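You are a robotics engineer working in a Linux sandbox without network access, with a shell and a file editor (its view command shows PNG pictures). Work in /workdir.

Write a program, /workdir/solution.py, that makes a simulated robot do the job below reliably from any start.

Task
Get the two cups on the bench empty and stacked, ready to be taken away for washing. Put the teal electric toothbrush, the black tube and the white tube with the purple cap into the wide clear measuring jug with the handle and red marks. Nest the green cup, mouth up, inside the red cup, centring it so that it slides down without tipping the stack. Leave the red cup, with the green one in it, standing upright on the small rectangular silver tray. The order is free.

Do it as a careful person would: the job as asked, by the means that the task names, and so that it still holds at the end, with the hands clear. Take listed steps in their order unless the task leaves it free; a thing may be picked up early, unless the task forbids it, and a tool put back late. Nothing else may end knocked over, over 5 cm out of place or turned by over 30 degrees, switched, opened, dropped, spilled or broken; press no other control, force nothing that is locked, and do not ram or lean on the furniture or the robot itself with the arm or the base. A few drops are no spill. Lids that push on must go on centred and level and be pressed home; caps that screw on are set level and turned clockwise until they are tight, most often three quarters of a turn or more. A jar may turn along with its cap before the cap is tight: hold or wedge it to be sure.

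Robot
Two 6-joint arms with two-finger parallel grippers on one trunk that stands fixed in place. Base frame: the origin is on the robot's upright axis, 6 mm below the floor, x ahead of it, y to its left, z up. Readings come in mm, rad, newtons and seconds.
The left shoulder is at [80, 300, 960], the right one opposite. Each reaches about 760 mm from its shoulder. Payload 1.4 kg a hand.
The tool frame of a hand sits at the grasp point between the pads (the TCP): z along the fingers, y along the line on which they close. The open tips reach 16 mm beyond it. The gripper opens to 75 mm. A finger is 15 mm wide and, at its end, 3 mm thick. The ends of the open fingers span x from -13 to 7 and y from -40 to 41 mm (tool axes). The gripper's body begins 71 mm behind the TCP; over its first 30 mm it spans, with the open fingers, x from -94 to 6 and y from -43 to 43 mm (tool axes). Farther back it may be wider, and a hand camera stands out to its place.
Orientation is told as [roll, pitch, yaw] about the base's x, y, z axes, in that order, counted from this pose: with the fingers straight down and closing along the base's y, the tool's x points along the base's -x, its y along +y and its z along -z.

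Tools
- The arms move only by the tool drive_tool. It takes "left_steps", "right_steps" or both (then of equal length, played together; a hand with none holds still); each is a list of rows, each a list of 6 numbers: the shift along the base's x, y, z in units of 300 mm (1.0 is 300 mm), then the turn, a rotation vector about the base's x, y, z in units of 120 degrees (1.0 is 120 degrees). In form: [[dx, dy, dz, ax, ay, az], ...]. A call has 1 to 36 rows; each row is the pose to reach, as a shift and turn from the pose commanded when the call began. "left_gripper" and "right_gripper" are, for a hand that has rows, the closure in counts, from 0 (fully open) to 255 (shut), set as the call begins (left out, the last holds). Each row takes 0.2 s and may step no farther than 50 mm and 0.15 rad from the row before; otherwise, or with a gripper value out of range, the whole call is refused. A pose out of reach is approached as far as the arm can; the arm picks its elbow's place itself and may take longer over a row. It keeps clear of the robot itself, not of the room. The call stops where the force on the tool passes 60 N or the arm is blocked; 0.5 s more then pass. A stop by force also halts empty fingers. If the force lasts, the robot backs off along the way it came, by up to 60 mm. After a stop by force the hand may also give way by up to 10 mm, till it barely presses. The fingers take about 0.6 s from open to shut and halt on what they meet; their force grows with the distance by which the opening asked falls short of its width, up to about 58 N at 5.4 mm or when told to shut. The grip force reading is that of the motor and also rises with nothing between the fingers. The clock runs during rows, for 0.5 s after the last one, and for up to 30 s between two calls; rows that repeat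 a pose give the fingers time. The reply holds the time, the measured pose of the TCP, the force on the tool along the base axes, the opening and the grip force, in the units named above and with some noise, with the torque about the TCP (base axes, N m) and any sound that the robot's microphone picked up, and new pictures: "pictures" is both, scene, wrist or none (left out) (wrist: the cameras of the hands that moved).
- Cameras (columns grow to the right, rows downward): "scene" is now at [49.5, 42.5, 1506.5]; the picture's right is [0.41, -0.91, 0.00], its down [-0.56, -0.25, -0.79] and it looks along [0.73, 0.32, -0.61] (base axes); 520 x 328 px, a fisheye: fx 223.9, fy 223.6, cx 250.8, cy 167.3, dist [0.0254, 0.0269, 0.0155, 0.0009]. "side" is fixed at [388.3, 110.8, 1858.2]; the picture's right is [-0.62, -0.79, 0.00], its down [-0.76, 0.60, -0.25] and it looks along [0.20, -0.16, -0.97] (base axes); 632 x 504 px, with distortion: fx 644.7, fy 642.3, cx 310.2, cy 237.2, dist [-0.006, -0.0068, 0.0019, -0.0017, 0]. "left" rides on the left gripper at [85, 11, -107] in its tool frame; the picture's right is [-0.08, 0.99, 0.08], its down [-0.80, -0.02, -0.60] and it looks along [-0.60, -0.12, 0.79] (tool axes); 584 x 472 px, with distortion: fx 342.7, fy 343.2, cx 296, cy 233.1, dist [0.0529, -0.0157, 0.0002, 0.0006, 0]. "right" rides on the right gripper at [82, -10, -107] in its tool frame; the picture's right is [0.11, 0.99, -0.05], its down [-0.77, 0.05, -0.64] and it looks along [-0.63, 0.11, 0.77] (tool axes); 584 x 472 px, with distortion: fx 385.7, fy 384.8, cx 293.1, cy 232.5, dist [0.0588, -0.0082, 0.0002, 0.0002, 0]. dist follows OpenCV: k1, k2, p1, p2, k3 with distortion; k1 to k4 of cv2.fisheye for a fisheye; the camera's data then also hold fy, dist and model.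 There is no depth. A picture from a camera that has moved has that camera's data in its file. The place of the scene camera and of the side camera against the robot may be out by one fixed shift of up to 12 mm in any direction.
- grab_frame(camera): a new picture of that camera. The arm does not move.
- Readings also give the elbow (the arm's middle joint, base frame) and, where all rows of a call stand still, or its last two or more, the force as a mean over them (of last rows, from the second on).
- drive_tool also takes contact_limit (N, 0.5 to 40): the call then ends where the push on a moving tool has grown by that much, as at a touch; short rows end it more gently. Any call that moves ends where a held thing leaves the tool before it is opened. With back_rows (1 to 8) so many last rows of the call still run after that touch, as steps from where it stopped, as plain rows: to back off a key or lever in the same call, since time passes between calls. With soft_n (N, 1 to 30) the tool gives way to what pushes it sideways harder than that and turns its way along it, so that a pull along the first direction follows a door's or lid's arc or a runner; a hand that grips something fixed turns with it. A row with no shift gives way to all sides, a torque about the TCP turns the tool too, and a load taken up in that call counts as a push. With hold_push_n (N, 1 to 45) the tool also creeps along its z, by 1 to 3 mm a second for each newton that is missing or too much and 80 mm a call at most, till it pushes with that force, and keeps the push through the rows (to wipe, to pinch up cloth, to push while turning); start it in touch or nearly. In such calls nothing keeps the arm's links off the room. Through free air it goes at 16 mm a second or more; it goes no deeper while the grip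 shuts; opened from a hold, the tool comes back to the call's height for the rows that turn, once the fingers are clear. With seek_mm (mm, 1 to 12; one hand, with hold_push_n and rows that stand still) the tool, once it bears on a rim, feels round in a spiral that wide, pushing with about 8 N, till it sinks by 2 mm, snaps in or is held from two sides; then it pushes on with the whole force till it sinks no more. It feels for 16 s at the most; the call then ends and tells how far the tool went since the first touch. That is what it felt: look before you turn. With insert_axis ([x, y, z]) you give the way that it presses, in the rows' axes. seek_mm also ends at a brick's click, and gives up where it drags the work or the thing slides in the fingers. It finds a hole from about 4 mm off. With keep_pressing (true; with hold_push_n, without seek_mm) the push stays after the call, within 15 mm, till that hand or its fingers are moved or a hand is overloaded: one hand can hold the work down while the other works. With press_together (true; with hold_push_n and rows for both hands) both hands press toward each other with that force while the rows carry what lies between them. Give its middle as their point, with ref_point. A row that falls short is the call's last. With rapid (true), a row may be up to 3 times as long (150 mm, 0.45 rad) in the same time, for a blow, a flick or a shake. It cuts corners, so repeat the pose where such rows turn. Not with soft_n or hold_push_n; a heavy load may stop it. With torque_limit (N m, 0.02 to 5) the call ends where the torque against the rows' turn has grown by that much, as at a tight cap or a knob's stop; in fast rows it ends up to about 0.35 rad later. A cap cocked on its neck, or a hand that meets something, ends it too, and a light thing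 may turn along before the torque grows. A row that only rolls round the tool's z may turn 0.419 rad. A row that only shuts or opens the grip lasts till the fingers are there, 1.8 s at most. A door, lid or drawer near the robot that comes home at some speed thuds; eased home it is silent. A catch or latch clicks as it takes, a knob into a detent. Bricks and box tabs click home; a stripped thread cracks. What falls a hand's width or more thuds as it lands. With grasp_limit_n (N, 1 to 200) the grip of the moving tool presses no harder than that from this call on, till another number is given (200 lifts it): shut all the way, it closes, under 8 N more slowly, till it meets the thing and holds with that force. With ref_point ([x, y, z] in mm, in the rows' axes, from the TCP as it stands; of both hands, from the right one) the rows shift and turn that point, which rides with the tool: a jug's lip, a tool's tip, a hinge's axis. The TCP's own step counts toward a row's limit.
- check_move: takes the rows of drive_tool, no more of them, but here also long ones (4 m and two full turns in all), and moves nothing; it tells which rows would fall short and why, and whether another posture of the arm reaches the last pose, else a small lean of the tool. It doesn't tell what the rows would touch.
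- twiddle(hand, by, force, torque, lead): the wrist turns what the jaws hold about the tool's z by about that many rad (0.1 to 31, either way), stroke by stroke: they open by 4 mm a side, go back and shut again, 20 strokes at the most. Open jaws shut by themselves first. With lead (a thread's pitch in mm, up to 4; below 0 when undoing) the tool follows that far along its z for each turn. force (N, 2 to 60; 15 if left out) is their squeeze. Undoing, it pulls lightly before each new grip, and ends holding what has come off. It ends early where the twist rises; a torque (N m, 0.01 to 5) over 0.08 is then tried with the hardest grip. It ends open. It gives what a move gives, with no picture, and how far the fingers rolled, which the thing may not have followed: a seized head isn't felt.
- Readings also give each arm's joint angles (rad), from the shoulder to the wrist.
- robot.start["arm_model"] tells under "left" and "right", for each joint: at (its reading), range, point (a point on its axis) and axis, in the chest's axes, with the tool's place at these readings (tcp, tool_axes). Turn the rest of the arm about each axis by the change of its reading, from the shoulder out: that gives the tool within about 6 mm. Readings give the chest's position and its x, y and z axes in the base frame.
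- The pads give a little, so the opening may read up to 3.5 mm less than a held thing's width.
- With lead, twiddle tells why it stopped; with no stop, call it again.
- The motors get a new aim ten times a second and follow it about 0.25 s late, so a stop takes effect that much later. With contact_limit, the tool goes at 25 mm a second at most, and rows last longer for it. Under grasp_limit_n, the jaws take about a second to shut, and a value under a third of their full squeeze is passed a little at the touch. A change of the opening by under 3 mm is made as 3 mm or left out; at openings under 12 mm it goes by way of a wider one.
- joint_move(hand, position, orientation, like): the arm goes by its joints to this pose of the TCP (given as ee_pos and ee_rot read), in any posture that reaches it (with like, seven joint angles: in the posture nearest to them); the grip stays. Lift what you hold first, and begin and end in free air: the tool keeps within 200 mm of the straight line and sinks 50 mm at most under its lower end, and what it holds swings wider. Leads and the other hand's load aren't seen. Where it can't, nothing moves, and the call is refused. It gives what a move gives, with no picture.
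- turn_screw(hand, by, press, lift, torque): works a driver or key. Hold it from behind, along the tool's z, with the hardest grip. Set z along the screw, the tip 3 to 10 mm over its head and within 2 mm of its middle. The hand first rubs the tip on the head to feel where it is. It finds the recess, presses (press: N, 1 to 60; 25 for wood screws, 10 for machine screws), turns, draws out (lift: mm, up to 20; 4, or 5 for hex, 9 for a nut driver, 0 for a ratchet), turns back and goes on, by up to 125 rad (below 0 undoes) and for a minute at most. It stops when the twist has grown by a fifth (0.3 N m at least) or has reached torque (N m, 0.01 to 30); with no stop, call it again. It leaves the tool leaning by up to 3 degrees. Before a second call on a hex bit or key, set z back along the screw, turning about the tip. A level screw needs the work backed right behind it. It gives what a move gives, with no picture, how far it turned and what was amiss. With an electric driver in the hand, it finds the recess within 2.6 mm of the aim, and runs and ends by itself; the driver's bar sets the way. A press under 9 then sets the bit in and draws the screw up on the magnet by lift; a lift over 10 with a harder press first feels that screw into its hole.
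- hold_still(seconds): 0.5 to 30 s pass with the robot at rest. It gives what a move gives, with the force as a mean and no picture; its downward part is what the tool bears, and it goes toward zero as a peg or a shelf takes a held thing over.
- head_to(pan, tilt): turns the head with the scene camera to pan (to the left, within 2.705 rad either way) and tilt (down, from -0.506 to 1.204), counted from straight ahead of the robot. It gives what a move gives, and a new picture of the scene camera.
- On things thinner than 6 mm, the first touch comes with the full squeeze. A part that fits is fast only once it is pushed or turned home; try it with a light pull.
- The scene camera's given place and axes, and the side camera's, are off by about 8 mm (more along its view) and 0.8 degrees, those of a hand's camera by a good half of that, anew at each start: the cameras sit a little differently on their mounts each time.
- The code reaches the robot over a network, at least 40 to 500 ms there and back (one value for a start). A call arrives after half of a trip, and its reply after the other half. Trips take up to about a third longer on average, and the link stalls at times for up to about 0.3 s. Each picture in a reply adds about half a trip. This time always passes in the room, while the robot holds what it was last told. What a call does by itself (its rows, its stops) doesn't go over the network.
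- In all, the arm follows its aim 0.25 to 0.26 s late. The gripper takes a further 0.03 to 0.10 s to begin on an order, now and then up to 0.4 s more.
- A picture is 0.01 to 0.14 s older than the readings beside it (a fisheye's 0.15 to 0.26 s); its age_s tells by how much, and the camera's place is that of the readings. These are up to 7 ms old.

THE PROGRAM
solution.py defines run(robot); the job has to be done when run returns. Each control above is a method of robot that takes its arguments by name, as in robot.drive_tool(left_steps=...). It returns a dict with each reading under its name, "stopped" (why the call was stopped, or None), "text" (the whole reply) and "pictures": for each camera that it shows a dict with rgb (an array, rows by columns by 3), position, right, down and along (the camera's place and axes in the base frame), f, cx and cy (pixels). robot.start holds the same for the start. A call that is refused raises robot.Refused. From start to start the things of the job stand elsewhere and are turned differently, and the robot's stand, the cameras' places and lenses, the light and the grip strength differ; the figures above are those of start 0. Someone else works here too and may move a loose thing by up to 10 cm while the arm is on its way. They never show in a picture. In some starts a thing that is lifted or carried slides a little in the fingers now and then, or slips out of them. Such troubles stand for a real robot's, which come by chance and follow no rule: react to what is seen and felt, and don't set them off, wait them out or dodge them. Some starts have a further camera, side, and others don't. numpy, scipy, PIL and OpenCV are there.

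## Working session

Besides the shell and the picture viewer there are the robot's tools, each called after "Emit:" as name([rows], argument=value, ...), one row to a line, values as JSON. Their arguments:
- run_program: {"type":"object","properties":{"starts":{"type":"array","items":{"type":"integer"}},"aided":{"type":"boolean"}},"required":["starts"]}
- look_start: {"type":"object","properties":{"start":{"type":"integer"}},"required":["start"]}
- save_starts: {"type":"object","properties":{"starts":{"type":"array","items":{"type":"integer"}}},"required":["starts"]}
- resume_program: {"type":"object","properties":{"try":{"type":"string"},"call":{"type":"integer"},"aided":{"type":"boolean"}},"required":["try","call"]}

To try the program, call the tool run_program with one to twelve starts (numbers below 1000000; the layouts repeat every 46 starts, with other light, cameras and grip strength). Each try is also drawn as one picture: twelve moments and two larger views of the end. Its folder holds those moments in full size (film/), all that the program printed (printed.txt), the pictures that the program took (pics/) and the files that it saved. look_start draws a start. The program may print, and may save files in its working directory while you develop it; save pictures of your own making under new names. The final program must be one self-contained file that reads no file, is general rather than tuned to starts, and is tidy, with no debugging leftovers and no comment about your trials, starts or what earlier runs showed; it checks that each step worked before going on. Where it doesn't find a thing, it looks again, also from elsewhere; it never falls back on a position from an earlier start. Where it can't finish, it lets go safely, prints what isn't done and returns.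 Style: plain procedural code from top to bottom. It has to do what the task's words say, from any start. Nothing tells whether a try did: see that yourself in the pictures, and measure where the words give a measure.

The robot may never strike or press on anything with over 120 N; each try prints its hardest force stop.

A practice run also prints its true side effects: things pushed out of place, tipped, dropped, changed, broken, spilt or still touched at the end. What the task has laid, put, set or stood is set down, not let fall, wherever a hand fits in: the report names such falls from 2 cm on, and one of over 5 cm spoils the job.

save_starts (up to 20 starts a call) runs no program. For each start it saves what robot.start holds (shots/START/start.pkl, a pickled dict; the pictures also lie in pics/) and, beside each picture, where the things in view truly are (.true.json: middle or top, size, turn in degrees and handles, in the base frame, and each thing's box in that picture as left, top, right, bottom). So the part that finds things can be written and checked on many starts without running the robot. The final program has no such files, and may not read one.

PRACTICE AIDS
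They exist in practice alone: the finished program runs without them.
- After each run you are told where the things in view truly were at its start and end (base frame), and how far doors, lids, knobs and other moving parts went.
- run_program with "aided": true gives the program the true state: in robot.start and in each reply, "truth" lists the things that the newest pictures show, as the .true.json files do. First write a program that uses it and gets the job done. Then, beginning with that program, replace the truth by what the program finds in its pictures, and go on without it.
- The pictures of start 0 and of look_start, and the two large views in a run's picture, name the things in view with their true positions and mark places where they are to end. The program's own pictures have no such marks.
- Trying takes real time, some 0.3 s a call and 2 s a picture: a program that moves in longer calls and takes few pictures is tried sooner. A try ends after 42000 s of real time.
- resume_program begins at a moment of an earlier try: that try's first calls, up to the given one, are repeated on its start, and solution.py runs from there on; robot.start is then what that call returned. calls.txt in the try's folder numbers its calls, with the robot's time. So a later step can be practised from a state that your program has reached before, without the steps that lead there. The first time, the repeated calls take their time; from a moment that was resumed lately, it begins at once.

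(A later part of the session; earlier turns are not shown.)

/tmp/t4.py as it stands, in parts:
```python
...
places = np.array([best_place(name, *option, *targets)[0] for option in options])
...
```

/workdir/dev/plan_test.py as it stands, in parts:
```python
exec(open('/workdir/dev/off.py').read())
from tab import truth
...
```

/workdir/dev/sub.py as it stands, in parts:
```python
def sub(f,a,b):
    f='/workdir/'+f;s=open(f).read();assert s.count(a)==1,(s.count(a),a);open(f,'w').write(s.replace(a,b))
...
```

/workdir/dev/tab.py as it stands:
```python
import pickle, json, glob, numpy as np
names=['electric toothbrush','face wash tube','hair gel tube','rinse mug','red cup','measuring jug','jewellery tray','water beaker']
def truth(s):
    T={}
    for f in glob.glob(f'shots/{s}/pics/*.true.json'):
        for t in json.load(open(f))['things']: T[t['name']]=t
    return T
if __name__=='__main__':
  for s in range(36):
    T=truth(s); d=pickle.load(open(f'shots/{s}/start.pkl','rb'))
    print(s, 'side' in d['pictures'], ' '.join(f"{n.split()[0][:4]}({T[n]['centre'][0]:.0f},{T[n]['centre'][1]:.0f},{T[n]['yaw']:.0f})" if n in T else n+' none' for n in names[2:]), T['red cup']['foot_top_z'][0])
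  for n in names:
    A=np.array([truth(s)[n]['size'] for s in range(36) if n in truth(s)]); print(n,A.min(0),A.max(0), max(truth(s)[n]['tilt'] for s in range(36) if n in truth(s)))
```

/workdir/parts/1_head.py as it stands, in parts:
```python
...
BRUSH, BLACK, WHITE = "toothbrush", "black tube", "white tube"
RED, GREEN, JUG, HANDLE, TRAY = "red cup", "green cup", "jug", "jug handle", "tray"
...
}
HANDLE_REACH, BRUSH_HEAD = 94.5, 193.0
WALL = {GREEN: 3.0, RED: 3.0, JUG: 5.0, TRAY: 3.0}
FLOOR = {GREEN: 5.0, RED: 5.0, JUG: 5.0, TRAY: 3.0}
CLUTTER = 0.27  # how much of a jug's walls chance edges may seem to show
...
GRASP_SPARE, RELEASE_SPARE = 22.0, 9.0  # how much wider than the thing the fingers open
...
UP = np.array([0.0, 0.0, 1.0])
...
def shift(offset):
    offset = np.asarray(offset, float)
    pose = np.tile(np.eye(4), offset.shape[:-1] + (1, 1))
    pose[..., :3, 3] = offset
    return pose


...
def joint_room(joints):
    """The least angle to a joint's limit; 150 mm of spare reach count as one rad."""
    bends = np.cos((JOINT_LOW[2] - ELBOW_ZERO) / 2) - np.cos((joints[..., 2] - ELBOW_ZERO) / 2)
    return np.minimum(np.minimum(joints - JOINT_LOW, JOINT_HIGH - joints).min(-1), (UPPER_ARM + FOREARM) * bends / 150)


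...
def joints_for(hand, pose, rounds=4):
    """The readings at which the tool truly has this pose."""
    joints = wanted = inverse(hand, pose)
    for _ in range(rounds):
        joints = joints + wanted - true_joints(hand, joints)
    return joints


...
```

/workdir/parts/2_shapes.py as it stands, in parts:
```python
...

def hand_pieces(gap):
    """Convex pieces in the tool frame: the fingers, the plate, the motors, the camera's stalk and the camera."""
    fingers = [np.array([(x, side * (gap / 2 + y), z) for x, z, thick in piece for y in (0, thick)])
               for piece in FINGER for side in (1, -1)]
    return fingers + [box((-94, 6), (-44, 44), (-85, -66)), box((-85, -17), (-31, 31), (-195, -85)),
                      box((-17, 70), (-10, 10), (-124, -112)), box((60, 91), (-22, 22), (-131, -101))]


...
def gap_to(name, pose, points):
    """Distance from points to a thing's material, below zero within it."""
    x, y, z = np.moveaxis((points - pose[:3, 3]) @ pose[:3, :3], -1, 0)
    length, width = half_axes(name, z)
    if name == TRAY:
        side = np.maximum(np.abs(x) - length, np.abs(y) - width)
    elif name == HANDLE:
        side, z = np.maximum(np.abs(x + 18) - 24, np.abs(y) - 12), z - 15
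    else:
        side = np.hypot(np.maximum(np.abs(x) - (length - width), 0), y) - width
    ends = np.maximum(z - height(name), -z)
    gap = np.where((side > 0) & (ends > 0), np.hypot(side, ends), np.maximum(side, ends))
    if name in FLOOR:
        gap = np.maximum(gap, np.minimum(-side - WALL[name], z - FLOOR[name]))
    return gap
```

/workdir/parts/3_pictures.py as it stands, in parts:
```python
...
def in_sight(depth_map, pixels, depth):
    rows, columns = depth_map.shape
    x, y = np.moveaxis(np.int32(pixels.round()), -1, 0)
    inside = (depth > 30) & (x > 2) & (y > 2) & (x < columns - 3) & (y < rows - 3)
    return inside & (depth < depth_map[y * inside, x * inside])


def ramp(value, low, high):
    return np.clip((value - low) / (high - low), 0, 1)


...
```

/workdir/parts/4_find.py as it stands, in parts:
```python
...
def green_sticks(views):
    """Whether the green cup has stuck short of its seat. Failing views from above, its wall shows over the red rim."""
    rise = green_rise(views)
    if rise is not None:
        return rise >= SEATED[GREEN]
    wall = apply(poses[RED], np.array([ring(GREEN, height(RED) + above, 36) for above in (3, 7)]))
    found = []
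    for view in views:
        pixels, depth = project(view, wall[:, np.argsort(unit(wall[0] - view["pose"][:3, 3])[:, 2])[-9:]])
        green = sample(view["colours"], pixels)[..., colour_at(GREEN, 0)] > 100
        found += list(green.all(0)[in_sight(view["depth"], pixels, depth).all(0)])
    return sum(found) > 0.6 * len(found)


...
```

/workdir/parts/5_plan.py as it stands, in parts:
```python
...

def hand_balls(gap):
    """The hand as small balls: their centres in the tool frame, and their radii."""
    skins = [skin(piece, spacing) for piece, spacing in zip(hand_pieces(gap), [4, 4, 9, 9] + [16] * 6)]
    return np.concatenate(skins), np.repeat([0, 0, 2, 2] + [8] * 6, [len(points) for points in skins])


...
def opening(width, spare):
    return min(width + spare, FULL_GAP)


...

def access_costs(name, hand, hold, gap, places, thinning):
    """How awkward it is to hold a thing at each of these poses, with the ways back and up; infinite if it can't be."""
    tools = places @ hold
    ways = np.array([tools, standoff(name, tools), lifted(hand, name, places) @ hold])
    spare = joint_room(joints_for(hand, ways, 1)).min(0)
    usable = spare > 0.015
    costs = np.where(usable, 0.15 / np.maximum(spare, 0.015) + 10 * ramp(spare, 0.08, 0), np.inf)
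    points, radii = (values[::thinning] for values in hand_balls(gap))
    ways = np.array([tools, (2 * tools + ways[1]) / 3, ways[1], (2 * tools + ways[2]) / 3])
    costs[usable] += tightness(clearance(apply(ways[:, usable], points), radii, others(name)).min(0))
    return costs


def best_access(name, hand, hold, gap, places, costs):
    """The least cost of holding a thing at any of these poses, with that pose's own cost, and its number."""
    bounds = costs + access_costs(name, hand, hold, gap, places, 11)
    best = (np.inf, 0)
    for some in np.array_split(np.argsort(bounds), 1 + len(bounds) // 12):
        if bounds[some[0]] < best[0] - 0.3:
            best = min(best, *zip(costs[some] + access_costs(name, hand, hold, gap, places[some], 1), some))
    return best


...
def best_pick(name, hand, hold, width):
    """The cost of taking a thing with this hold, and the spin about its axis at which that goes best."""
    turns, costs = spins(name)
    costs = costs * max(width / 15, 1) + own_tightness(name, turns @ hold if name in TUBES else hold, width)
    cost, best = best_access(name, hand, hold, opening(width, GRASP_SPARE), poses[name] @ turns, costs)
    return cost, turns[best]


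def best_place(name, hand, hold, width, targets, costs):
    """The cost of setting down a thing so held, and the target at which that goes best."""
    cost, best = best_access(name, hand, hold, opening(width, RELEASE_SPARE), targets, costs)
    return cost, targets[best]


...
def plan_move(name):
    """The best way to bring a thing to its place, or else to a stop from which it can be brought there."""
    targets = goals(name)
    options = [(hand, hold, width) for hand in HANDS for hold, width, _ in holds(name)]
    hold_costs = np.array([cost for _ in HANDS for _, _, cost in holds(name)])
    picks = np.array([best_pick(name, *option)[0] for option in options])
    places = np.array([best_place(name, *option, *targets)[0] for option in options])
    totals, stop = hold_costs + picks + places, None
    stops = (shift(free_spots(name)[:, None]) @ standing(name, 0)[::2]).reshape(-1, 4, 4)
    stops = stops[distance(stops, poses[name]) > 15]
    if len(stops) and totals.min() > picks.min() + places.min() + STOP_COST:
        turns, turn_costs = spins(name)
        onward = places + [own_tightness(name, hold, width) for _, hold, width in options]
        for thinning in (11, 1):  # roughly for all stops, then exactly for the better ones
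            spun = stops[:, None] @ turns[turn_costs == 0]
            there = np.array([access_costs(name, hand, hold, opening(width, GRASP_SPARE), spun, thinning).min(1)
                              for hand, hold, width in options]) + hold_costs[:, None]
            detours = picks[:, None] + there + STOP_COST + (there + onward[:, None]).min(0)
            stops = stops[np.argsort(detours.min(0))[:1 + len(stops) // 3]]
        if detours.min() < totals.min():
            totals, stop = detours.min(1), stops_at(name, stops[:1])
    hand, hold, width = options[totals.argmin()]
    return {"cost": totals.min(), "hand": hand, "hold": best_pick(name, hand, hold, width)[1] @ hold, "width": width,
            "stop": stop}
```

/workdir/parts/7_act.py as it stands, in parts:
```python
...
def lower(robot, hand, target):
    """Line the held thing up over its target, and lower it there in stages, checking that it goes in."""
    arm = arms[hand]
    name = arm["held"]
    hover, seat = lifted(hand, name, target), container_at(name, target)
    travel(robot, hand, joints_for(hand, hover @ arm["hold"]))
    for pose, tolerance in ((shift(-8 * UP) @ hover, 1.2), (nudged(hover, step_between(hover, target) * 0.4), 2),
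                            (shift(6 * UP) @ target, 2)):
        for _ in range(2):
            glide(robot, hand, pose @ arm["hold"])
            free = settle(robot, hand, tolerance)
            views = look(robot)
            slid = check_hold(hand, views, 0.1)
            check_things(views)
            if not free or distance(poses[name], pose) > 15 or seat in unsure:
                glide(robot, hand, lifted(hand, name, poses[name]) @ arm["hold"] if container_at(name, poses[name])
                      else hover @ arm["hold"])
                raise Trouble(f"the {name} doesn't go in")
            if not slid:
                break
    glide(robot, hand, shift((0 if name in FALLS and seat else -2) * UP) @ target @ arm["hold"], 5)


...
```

```bash
cd /workdir; cat dev/plan_test.py; cp -r parts /tmp/parts_before; cat > /tmp/e.py <<'E'
import sys;sys.path.insert(0,'/workdir/dev')
from sub import *
sub('parts/1_head.py','JUG: 5.0, TRAY: 3.0}\nCLUTTER','JUG: 5.0, TRAY: 6.0}\nCLUTTER')
sub('parts/1_head.py','HANDLE_REACH, BRUSH_HEAD = 94.5, 193.0','HANDLE_REACH, BRUSH_HEAD, BRISTLES = 94.5, 193.0, 4.0')
sub('parts/7_act.py','(shift(6 * UP) @ target, 2)','(shift(8 * UP) @ target, 2)')
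sub('parts/4_find.py','for above in (3, 7)]','for above in range(11)]')
sub('parts/4_find.py','''found += list(green.all(0)[in_sight(view["depth"], pixels, depth).all(0)])''','''found += list(green.sum(0)[in_sight(view["depth"], pixels, depth).all(0)] > 3)''')
sub('parts/2_shapes.py','''def hand_pieces(gap):
    """Convex pieces in the tool frame: the fingers, the plate, the motors, the camera's stalk and the camera."""
    fingers = [np.array([(x, side * (gap / 2 + y), z) for x, z, thick in piece for y in (0, thick)])
''','''def hand_pieces(*gaps):
    """Convex pieces in the tool frame: the fingers over these gaps, the plate, the motors, a stalk and its camera."""
    fingers = [np.array([(x, side * y, z) for x, z, thick in piece for y in (min(gaps) / 2, max(gaps) / 2 + thick)])
''')
sub('parts/2_shapes.py','''        side = np.hypot(np.maximum(np.abs(x) - (length - width), 0), y) - width
''','''        side = np.hypot(np.maximum(np.abs(x) - (length - width), 0), y) - width
    if name == BRUSH:  # its bristles may point any way
        side = side - BRISTLES * ramp(z, BRUSH_HEAD - 4, BRUSH_HEAD)
''')
f='parts/5_plan.py'
sub(f,'def hand_balls(gap):','def hand_balls(*gaps):')
sub(f,'zip(hand_pieces(gap), [4, 4, 9, 9]','zip(hand_pieces(*gaps), [4, 4, 9, 9]')
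sub(f,'def access_costs(name, hand, hold, gap, places, thinning):','def access_costs(name, hand, hold, width, spare, places, thinning):')
sub(f,'''    spare = joint_room(joints_for(hand, ways, 1)).min(0)
    usable = spare > 0.015
    costs = np.where(usable, 0.15 / np.maximum(spare, 0.015) + 10 * ramp(spare, 0.08, 0), np.inf)
    points, radii = (values[::thinning] for values in hand_balls(gap))
''','''    leeway = joint_room(joints_for(hand, ways, 1)).min(0)
    usable = leeway > 0.015
    costs = np.where(usable, 0.15 / np.maximum(leeway, 0.015) + 10 * ramp(leeway, 0.08, 0), np.inf)
    points, radii = (values[::thinning] for values in hand_balls(width, opening(width, spare)))
''')
sub(f,'def best_access(name, hand, hold, gap, places, costs):','def best_access(name, hand, hold, width, spare, places, costs):')
sub(f,'access_costs(name, hand, hold, gap, places, 11)','access_costs(name, hand, hold, width, spare, places, 11)')
sub(f,'access_costs(name, hand, hold, gap, places[some], 1)','access_costs(name, hand, hold, width, spare, places[some], 1)')
sub(f,'best_access(name, hand, hold, opening(width, GRASP_SPARE), poses','best_access(name, hand, hold, width, GRASP_SPARE, poses')
sub(f,'best_access(name, hand, hold, opening(width, RELEASE_SPARE), targets','best_access(name, hand, hold, width, RELEASE_SPARE, targets')
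sub(f,'access_costs(name, hand, hold, opening(width, GRASP_SPARE), spun','access_costs(name, hand, hold, width, GRASP_SPARE, spun')
E
python3 /tmp/e.py; dev/build.sh
```

```text
exec(open('/workdir/dev/off.py').read())
from tab import truth
def desc(hand,T):
    z=T[:3,2];return f"h{np.degrees(np.arctan2(z[1],z[0])):.0f}p{np.degrees(np.arccos(-z[2])):.0f}"
def setup(s):
    poses.clear();poses.update(true_poses(truth(s)));room['bench']=poses[RED][2,3];room['feet']=np.concatenate([apply(poses[n],ring(n,0,8))[:,:2] for n in others(HANDLE)]);room['front']=room['feet'][:,0].min()
    for h in HANDS: arms[h]=dict(joints=posture(h,HOME),way=np.zeros(6),errors=np.zeros(15),gap=75,held=None);set_errors(h,np.zeros(18))
def play(verbose=True):
    o=[];ok=True
    for step in range(10):
        todo=[n for n in CONTENTS+CUPS if not is_done(n)][:1]
        if not todo: break
        n,p=min([(n,plan_move(n)) for n in todo],key=lambda a:a[1]['cost']+4*(a[0]==BRUSH))
        if not np.isfinite(p['cost']): o.append(n+' FAIL');ok=False;break
        t=best_place(n,p['hand'],p['hold'],p['width'],*(p['stop'] or goals(n)))[1].copy()
        g=poses[n]@p['hold'];pts,r=hand_balls(opening(p['width'],GRASP_SPARE));c1=clearance(apply(g,pts),r,others(n))
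        pts,r=hand_balls(opening(p['width'],RELEASE_SPARE));c2=clearance(apply(t@p['hold'],pts),r,others(n))
        z=room['bench'] if p['stop'] else room['bench']+{RED:3,GREEN:8}.get(n,5)
        o.append(f"{n[:3]}:{p['hand'][0].upper()}{'*' if p['stop'] else ''} {p['cost']:.0f} w{p['width']:.0f} {desc(0,g)} {c1:.0f}/{c2:.0f}"+(f" f{t[2,3]-z:.0f}" if t[2,3]-z>.5 else ''));t[2,3]=z;poses[n]=t
        if p['stop']: o[-1]+=f" at {t[:2,3]} "+str(min((round(norm(np.subtract(x['centre'][:2],t[:2,3]))-max(x['size'][:2])/2),k) for k,x in truth(s).items() if k not in TN.values() and 'toothbrush' not in k and 'centre' in x and 'size' in x))
    return o
if __name__=='__main__':
  for s in eval(sys.argv[1]):
    t0=time.time();setup(s);print(s,' | '.join(play()),f'{time.time()-t0:.0f}s',flush=True)
1780 solution.py
undefined [] unused ['build_edges'] long []
```

```bash
cd /workdir; export OMP_NUM_THREADS=1 OPENBLAS_NUM_THREADS=1; sed -i 's/{RED:3,GREEN:8}/{RED:6,GREEN:11}/' dev/plan_test.py; (python3 dev/plan_test.py "range(0,36,2)" > /tmp/p0.txt &  python3 dev/plan_test.py "range(1,36,2)" > /tmp/p1.txt; wait); sort -n /tmp/p0.txt /tmp/p1.txt
```

```text
Still running in the background as job /tmp/bash_jobs.1000/84c99c5858eb (pid 16203).
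```

```bash
sort -n /tmp/p0.txt /tmp/p1.txt | sed -E 's/ h-?[0-9]+p/ p/g; s/ at \[[^)]*\)//g'
```

```text
0 whi:R 11 w47 p50 7/3 f5 | too:R 3 w8 p90 50/16 | bla:R 9 w55 p85 5/11 | red:L 5 w6 p50 35/50 | gre:L 20 w5 p55 50/3 f20 32s
1 whi:R* 19 w28 p55 20/18 | whi:R 11 w47 p40 14/5 f5 | too:R 3 w8 p90 50/15 | bla:L* 12 w53 p70 15/50 | bla:R 5 w55 p75 50/11 | red:L 4 w6 p50 30/50 | gre:L 18 w4 p40 50/3 f20 90s
2 whi:R 9 w47 p45 28/4 f5 | too:R 3 w8 p90 50/16 | bla:R 10 w12 p90 50/5 | red:L 5 w6 p50 28/50 | gre:L 19 w4 p45 50/3 f20 34s
3 whi:R 10 w47 p50 28/3 f5 | too:R 3 w8 p90 50/16 | bla:L 5 w55 p80 14/16 | red:L 4 w6 p50 46/50 | gre:L 19 w4 p45 50/3 f20 42s
4 whi:R 11 w47 p55 41/3 f10 | too:R 3 w8 p90 50/15 | bla:L* 14 w55 p80 14/50 | bla:R 5 w55 p95 50/11 | red:L 8 w7 p60 12/50 | gre:L 20 w5 p55 50/3 f20 29s
5 whi:R 11 w47 p50 12/3 f5 | too:R 3 w8 p90 50/16 | bla:L* 13 w55 p80 14/50 | bla:R 4 w55 p85 50/16 | red:L 8 w7 p60 25/50 | gre:L 19 w4 p45 50/3 f20 38s
6 whi:R 9 w47 p45 16/4 f5 | too:R 3 w8 p90 50/16 | bla:R 17 w55 p85 6/12 | red:R* 25 w9 p65 17/24 | red:L 7 w7 p60 32/50 | gre:L 20 w5 p55 50/3 f20 35s
7 whi:R 9 w47 p40 26/5 f5 | too:R 3 w8 p90 50/16 | bla:R 10 w55 p85 5/12 | red:L 8 w7 p60 19/50 | gre:L 19 w4 p45 50/3 f20 43s
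8 whi:L* 21 w28 p65 5/28 | whi:R 11 w47 p55 23/3 f10 | too:R 3 w8 p90 50/16 | bla:R 12 w55 p85 5/5 | red:L 8 w7 p60 23/50 | gre:L 19 w4 p45 50/3 f20 79s
9 whi:R* 18 w28 p65 25/16 | whi:R 10 w47 p50 19/3 f5 | too:R 3 w8 p90 50/16 | bla:L* 13 w55 p75 24/50 | bla:R 5 w55 p95 43/11 | red:L 5 w6 p50 24/50 | gre:L 19 w5 p55 50/3 f20 69s
10 whi:R 9 w47 p45 50/4 f5 | too:R 3 w8 p90 50/16 | bla:R 7 w55 p85 6/12 | red:R* 16 w7 p60 32/50 | red:L 5 w6 p50 36/50 | gre:L 20 w5 p55 50/3 f20 34s
11 whi:R 13 w47 p55 44/3 f10 | too:R 3 w8 p90 50/16 | bla:L* 14 w55 p80 14/50 | bla:R 5 w55 p95 50/11 | red:L 8 w7 p60 15/50 | gre:L 19 w4 p45 50/3 f20 35s
12 whi:R 9 w47 p40 43/5 f5 | too:R 3 w8 p90 50/16 | bla:R 10 w12 p90 32/4 | red:L 8 w7 p60 31/50 | gre:L 19 w4 p45 50/3 f20 39s
13 whi:R 9 w47 p40 18/5 f5 | too:R 3 w8 p90 50/16 | bla:R 7 w55 p85 7/12 | red:R 8 w7 p60 50/50 | gre:L 19 w4 p45 50/3 f20 32s
14 whi:R 9 w47 p45 50/4 f5 | too:R 3 w8 p90 50/16 | bla:R 6 w55 p80 14/12 | red:L 9 w7 p60 11/50 | gre:L 19 w4 p45 50/3 f20 38s
15 whi:L* 25 w27 p75 6/6 | whi:R 12 w47 p55 39/3 f10 | too:R 3 w8 p90 50/15 | bla:R 9 w55 p85 5/11 | red:L 7 w7 p60 30/50 | gre:L 19 w4 p45 50/3 f20 51s
16 whi:L* 17 w46 p75 28/40 | whi:R 11 w47 p50 46/3 f5 | too:R 3 w8 p90 50/14 | bla:L* 12 w53 p70 15/50 | bla:R 5 w55 p95 50/11 | red:L 4 w6 p50 18/50 | gre:L 19 w4 p45 50/3 f20 56s
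17 whi:R* 17 w28 p60 40/40 | whi:R 10 w47 p50 50/3 f5 | too:R 3 w8 p90 50/16 | bla:L* 14 w55 p80 14/50 | bla:R 5 w55 p95 50/11 | red:L 14 w7 p60 9/50 | gre:L 28 w8 p70 22/4 f20 48s
18 whi:R 13 w47 p50 10/3 f5 | too:R 3 w8 p90 50/16 | bla:L* 14 w18 p90 28/36 | bla:R 6 w12 p85 50/7 | red:L 8 w7 p60 22/50 | gre:L 20 w5 p55 50/3 f20 38s
19 whi:R 9 w47 p40 26/5 f5 | too:R 3 w8 p90 50/16 | bla:R 6 w55 p80 14/12 | red:L 8 w7 p60 16/50 | gre:L 20 w5 p55 50/3 f20 30s
20 whi:R* 18 w28 p65 23/25 | whi:R 10 w47 p50 28/3 f5 | too:R 3 w8 p90 50/16 | bla:R 11 w55 p95 3/11 | red:L 13 w9 p65 25/45 | gre:L 19 w5 p55 50/3 f20 47s
21 whi:R 11 w47 p50 43/3 f5 | too:R 3 w8 p85 50/16 | bla:R 9 w12 p85 49/10 | red:L 6 w6 p50 20/50 | gre:L 19 w5 p55 50/3 f20 22s
22 whi:R 15 w47 p60 11/3 f15 | too:R 3 w8 p90 50/14 | bla:L* 13 w55 p80 14/50 | bla:R 5 w53 p90 50/8 | red:L 7 w7 p60 32/50 | gre:L 20 w5 p55 50/3 f20 28s
23 whi:R 13 w47 p50 28/3 f5 | too:R 3 w8 p90 50/16 | bla:L* 12 w53 p70 15/50 | bla:R 5 w55 p90 50/11 | red:L 5 w6 p50 16/49 | gre:L 19 w5 p55 50/3 f20 36s
24 whi:R 11 w47 p40 37/5 f5 | too:R 3 w8 p90 50/16 | bla:R 5 w55 p75 24/11 | red:R 5 w6 p50 46/46 | gre:L 19 w4 p40 50/3 f20 28s
25 whi:R 12 w46 p45 50/4 f10 | too:R 3 w8 p90 50/16 | bla:R 5 w55 p75 43/15 | red:R* 12 w6 p50 50/50 | red:L 4 w6 p50 41/50 | gre:L 20 w5 p55 50/3 f20 44s
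26 whi:R 14 w47 p55 50/3 f10 | too:R 3 w8 p90 50/15 | bla:R 6 w55 p100 23/11 | red:L 8 w7 p60 24/50 | gre:L 19 w4 p45 50/3 f20 23s
27 whi:R 14 w47 p60 50/3 f15 | too:R 3 w8 p90 50/14 | bla:L* 14 w55 p80 14/50 | bla:R 5 w55 p100 50/11 | red:L 8 w7 p60 21/50 | gre:L 18 w4 p40 50/3 f20 34s
28 whi:R 9 w47 p40 28/5 f5 | too:R 3 w8 p90 50/16 | bla:R 12 w55 p85 7/12 | red:R* 19 w7 p60 31/26 | red:L 4 w6 p50 50/50 | gre:L 19 w4 p45 50/3 f20 36s
29 whi:R 10 w47 p50 17/3 f5 | too:R 3 w8 p90 50/16 | bla:R 9 w55 p95 12/11 | red:L 5 w6 p50 21/50 | gre:L 18 w4 p40 50/3 f20 33s
30 whi:R 9 w47 p45 42/4 f5 | too:R 3 w8 p90 50/16 | bla:R 6 w55 p80 16/12 | red:R* 17 w6 p50 24/50 | red:L 8 w7 p60 45/50 | gre:L 24 w6 p65 34/3 f20 40s
31 whi:R 10 w47 p50 14/3 f5 | too:R 3 w8 p90 50/16 | bla:R 6 w55 p85 11/11 | red:R 10 w7 p60 18/50 | gre:L 19 w4 p45 50/3 f20 32s
32 whi:R 9 w47 p45 42/4 f5 | too:R 3 w8 p90 50/16 | bla:R 7 w55 p80 14/12 | red:L 7 w7 p60 31/50 | gre:L 19 w4 p45 50/3 f20 32s
33 whi:R 9 w47 p45 29/4 f5 | too:R 3 w8 p90 50/16 | bla:R 6 w55 p80 14/12 | red:R 8 w7 p60 23/50 | gre:L 19 w4 p45 50/3 f20 35s
34 whi:R 12 w47 p50 22/3 f5 | too:R 3 w8 p90 50/16 | bla:R 10 w55 p85 5/11 | red:R* 18 w7 p60 20/32 | red:L 5 w6 p50 50/50 | gre:L 22 w5 p60 47/3 f20 40s
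35 whi:R* 17 w28 p55 49/33 | whi:R 9 w47 p45 18/4 f5 | too:R 3 w8 p90 50/16 | bla:R 6 w55 p80 14/12 | red:R 9 w7 p60 45/50 | gre:L 20 w5 p55 50/3 f20 73s
```

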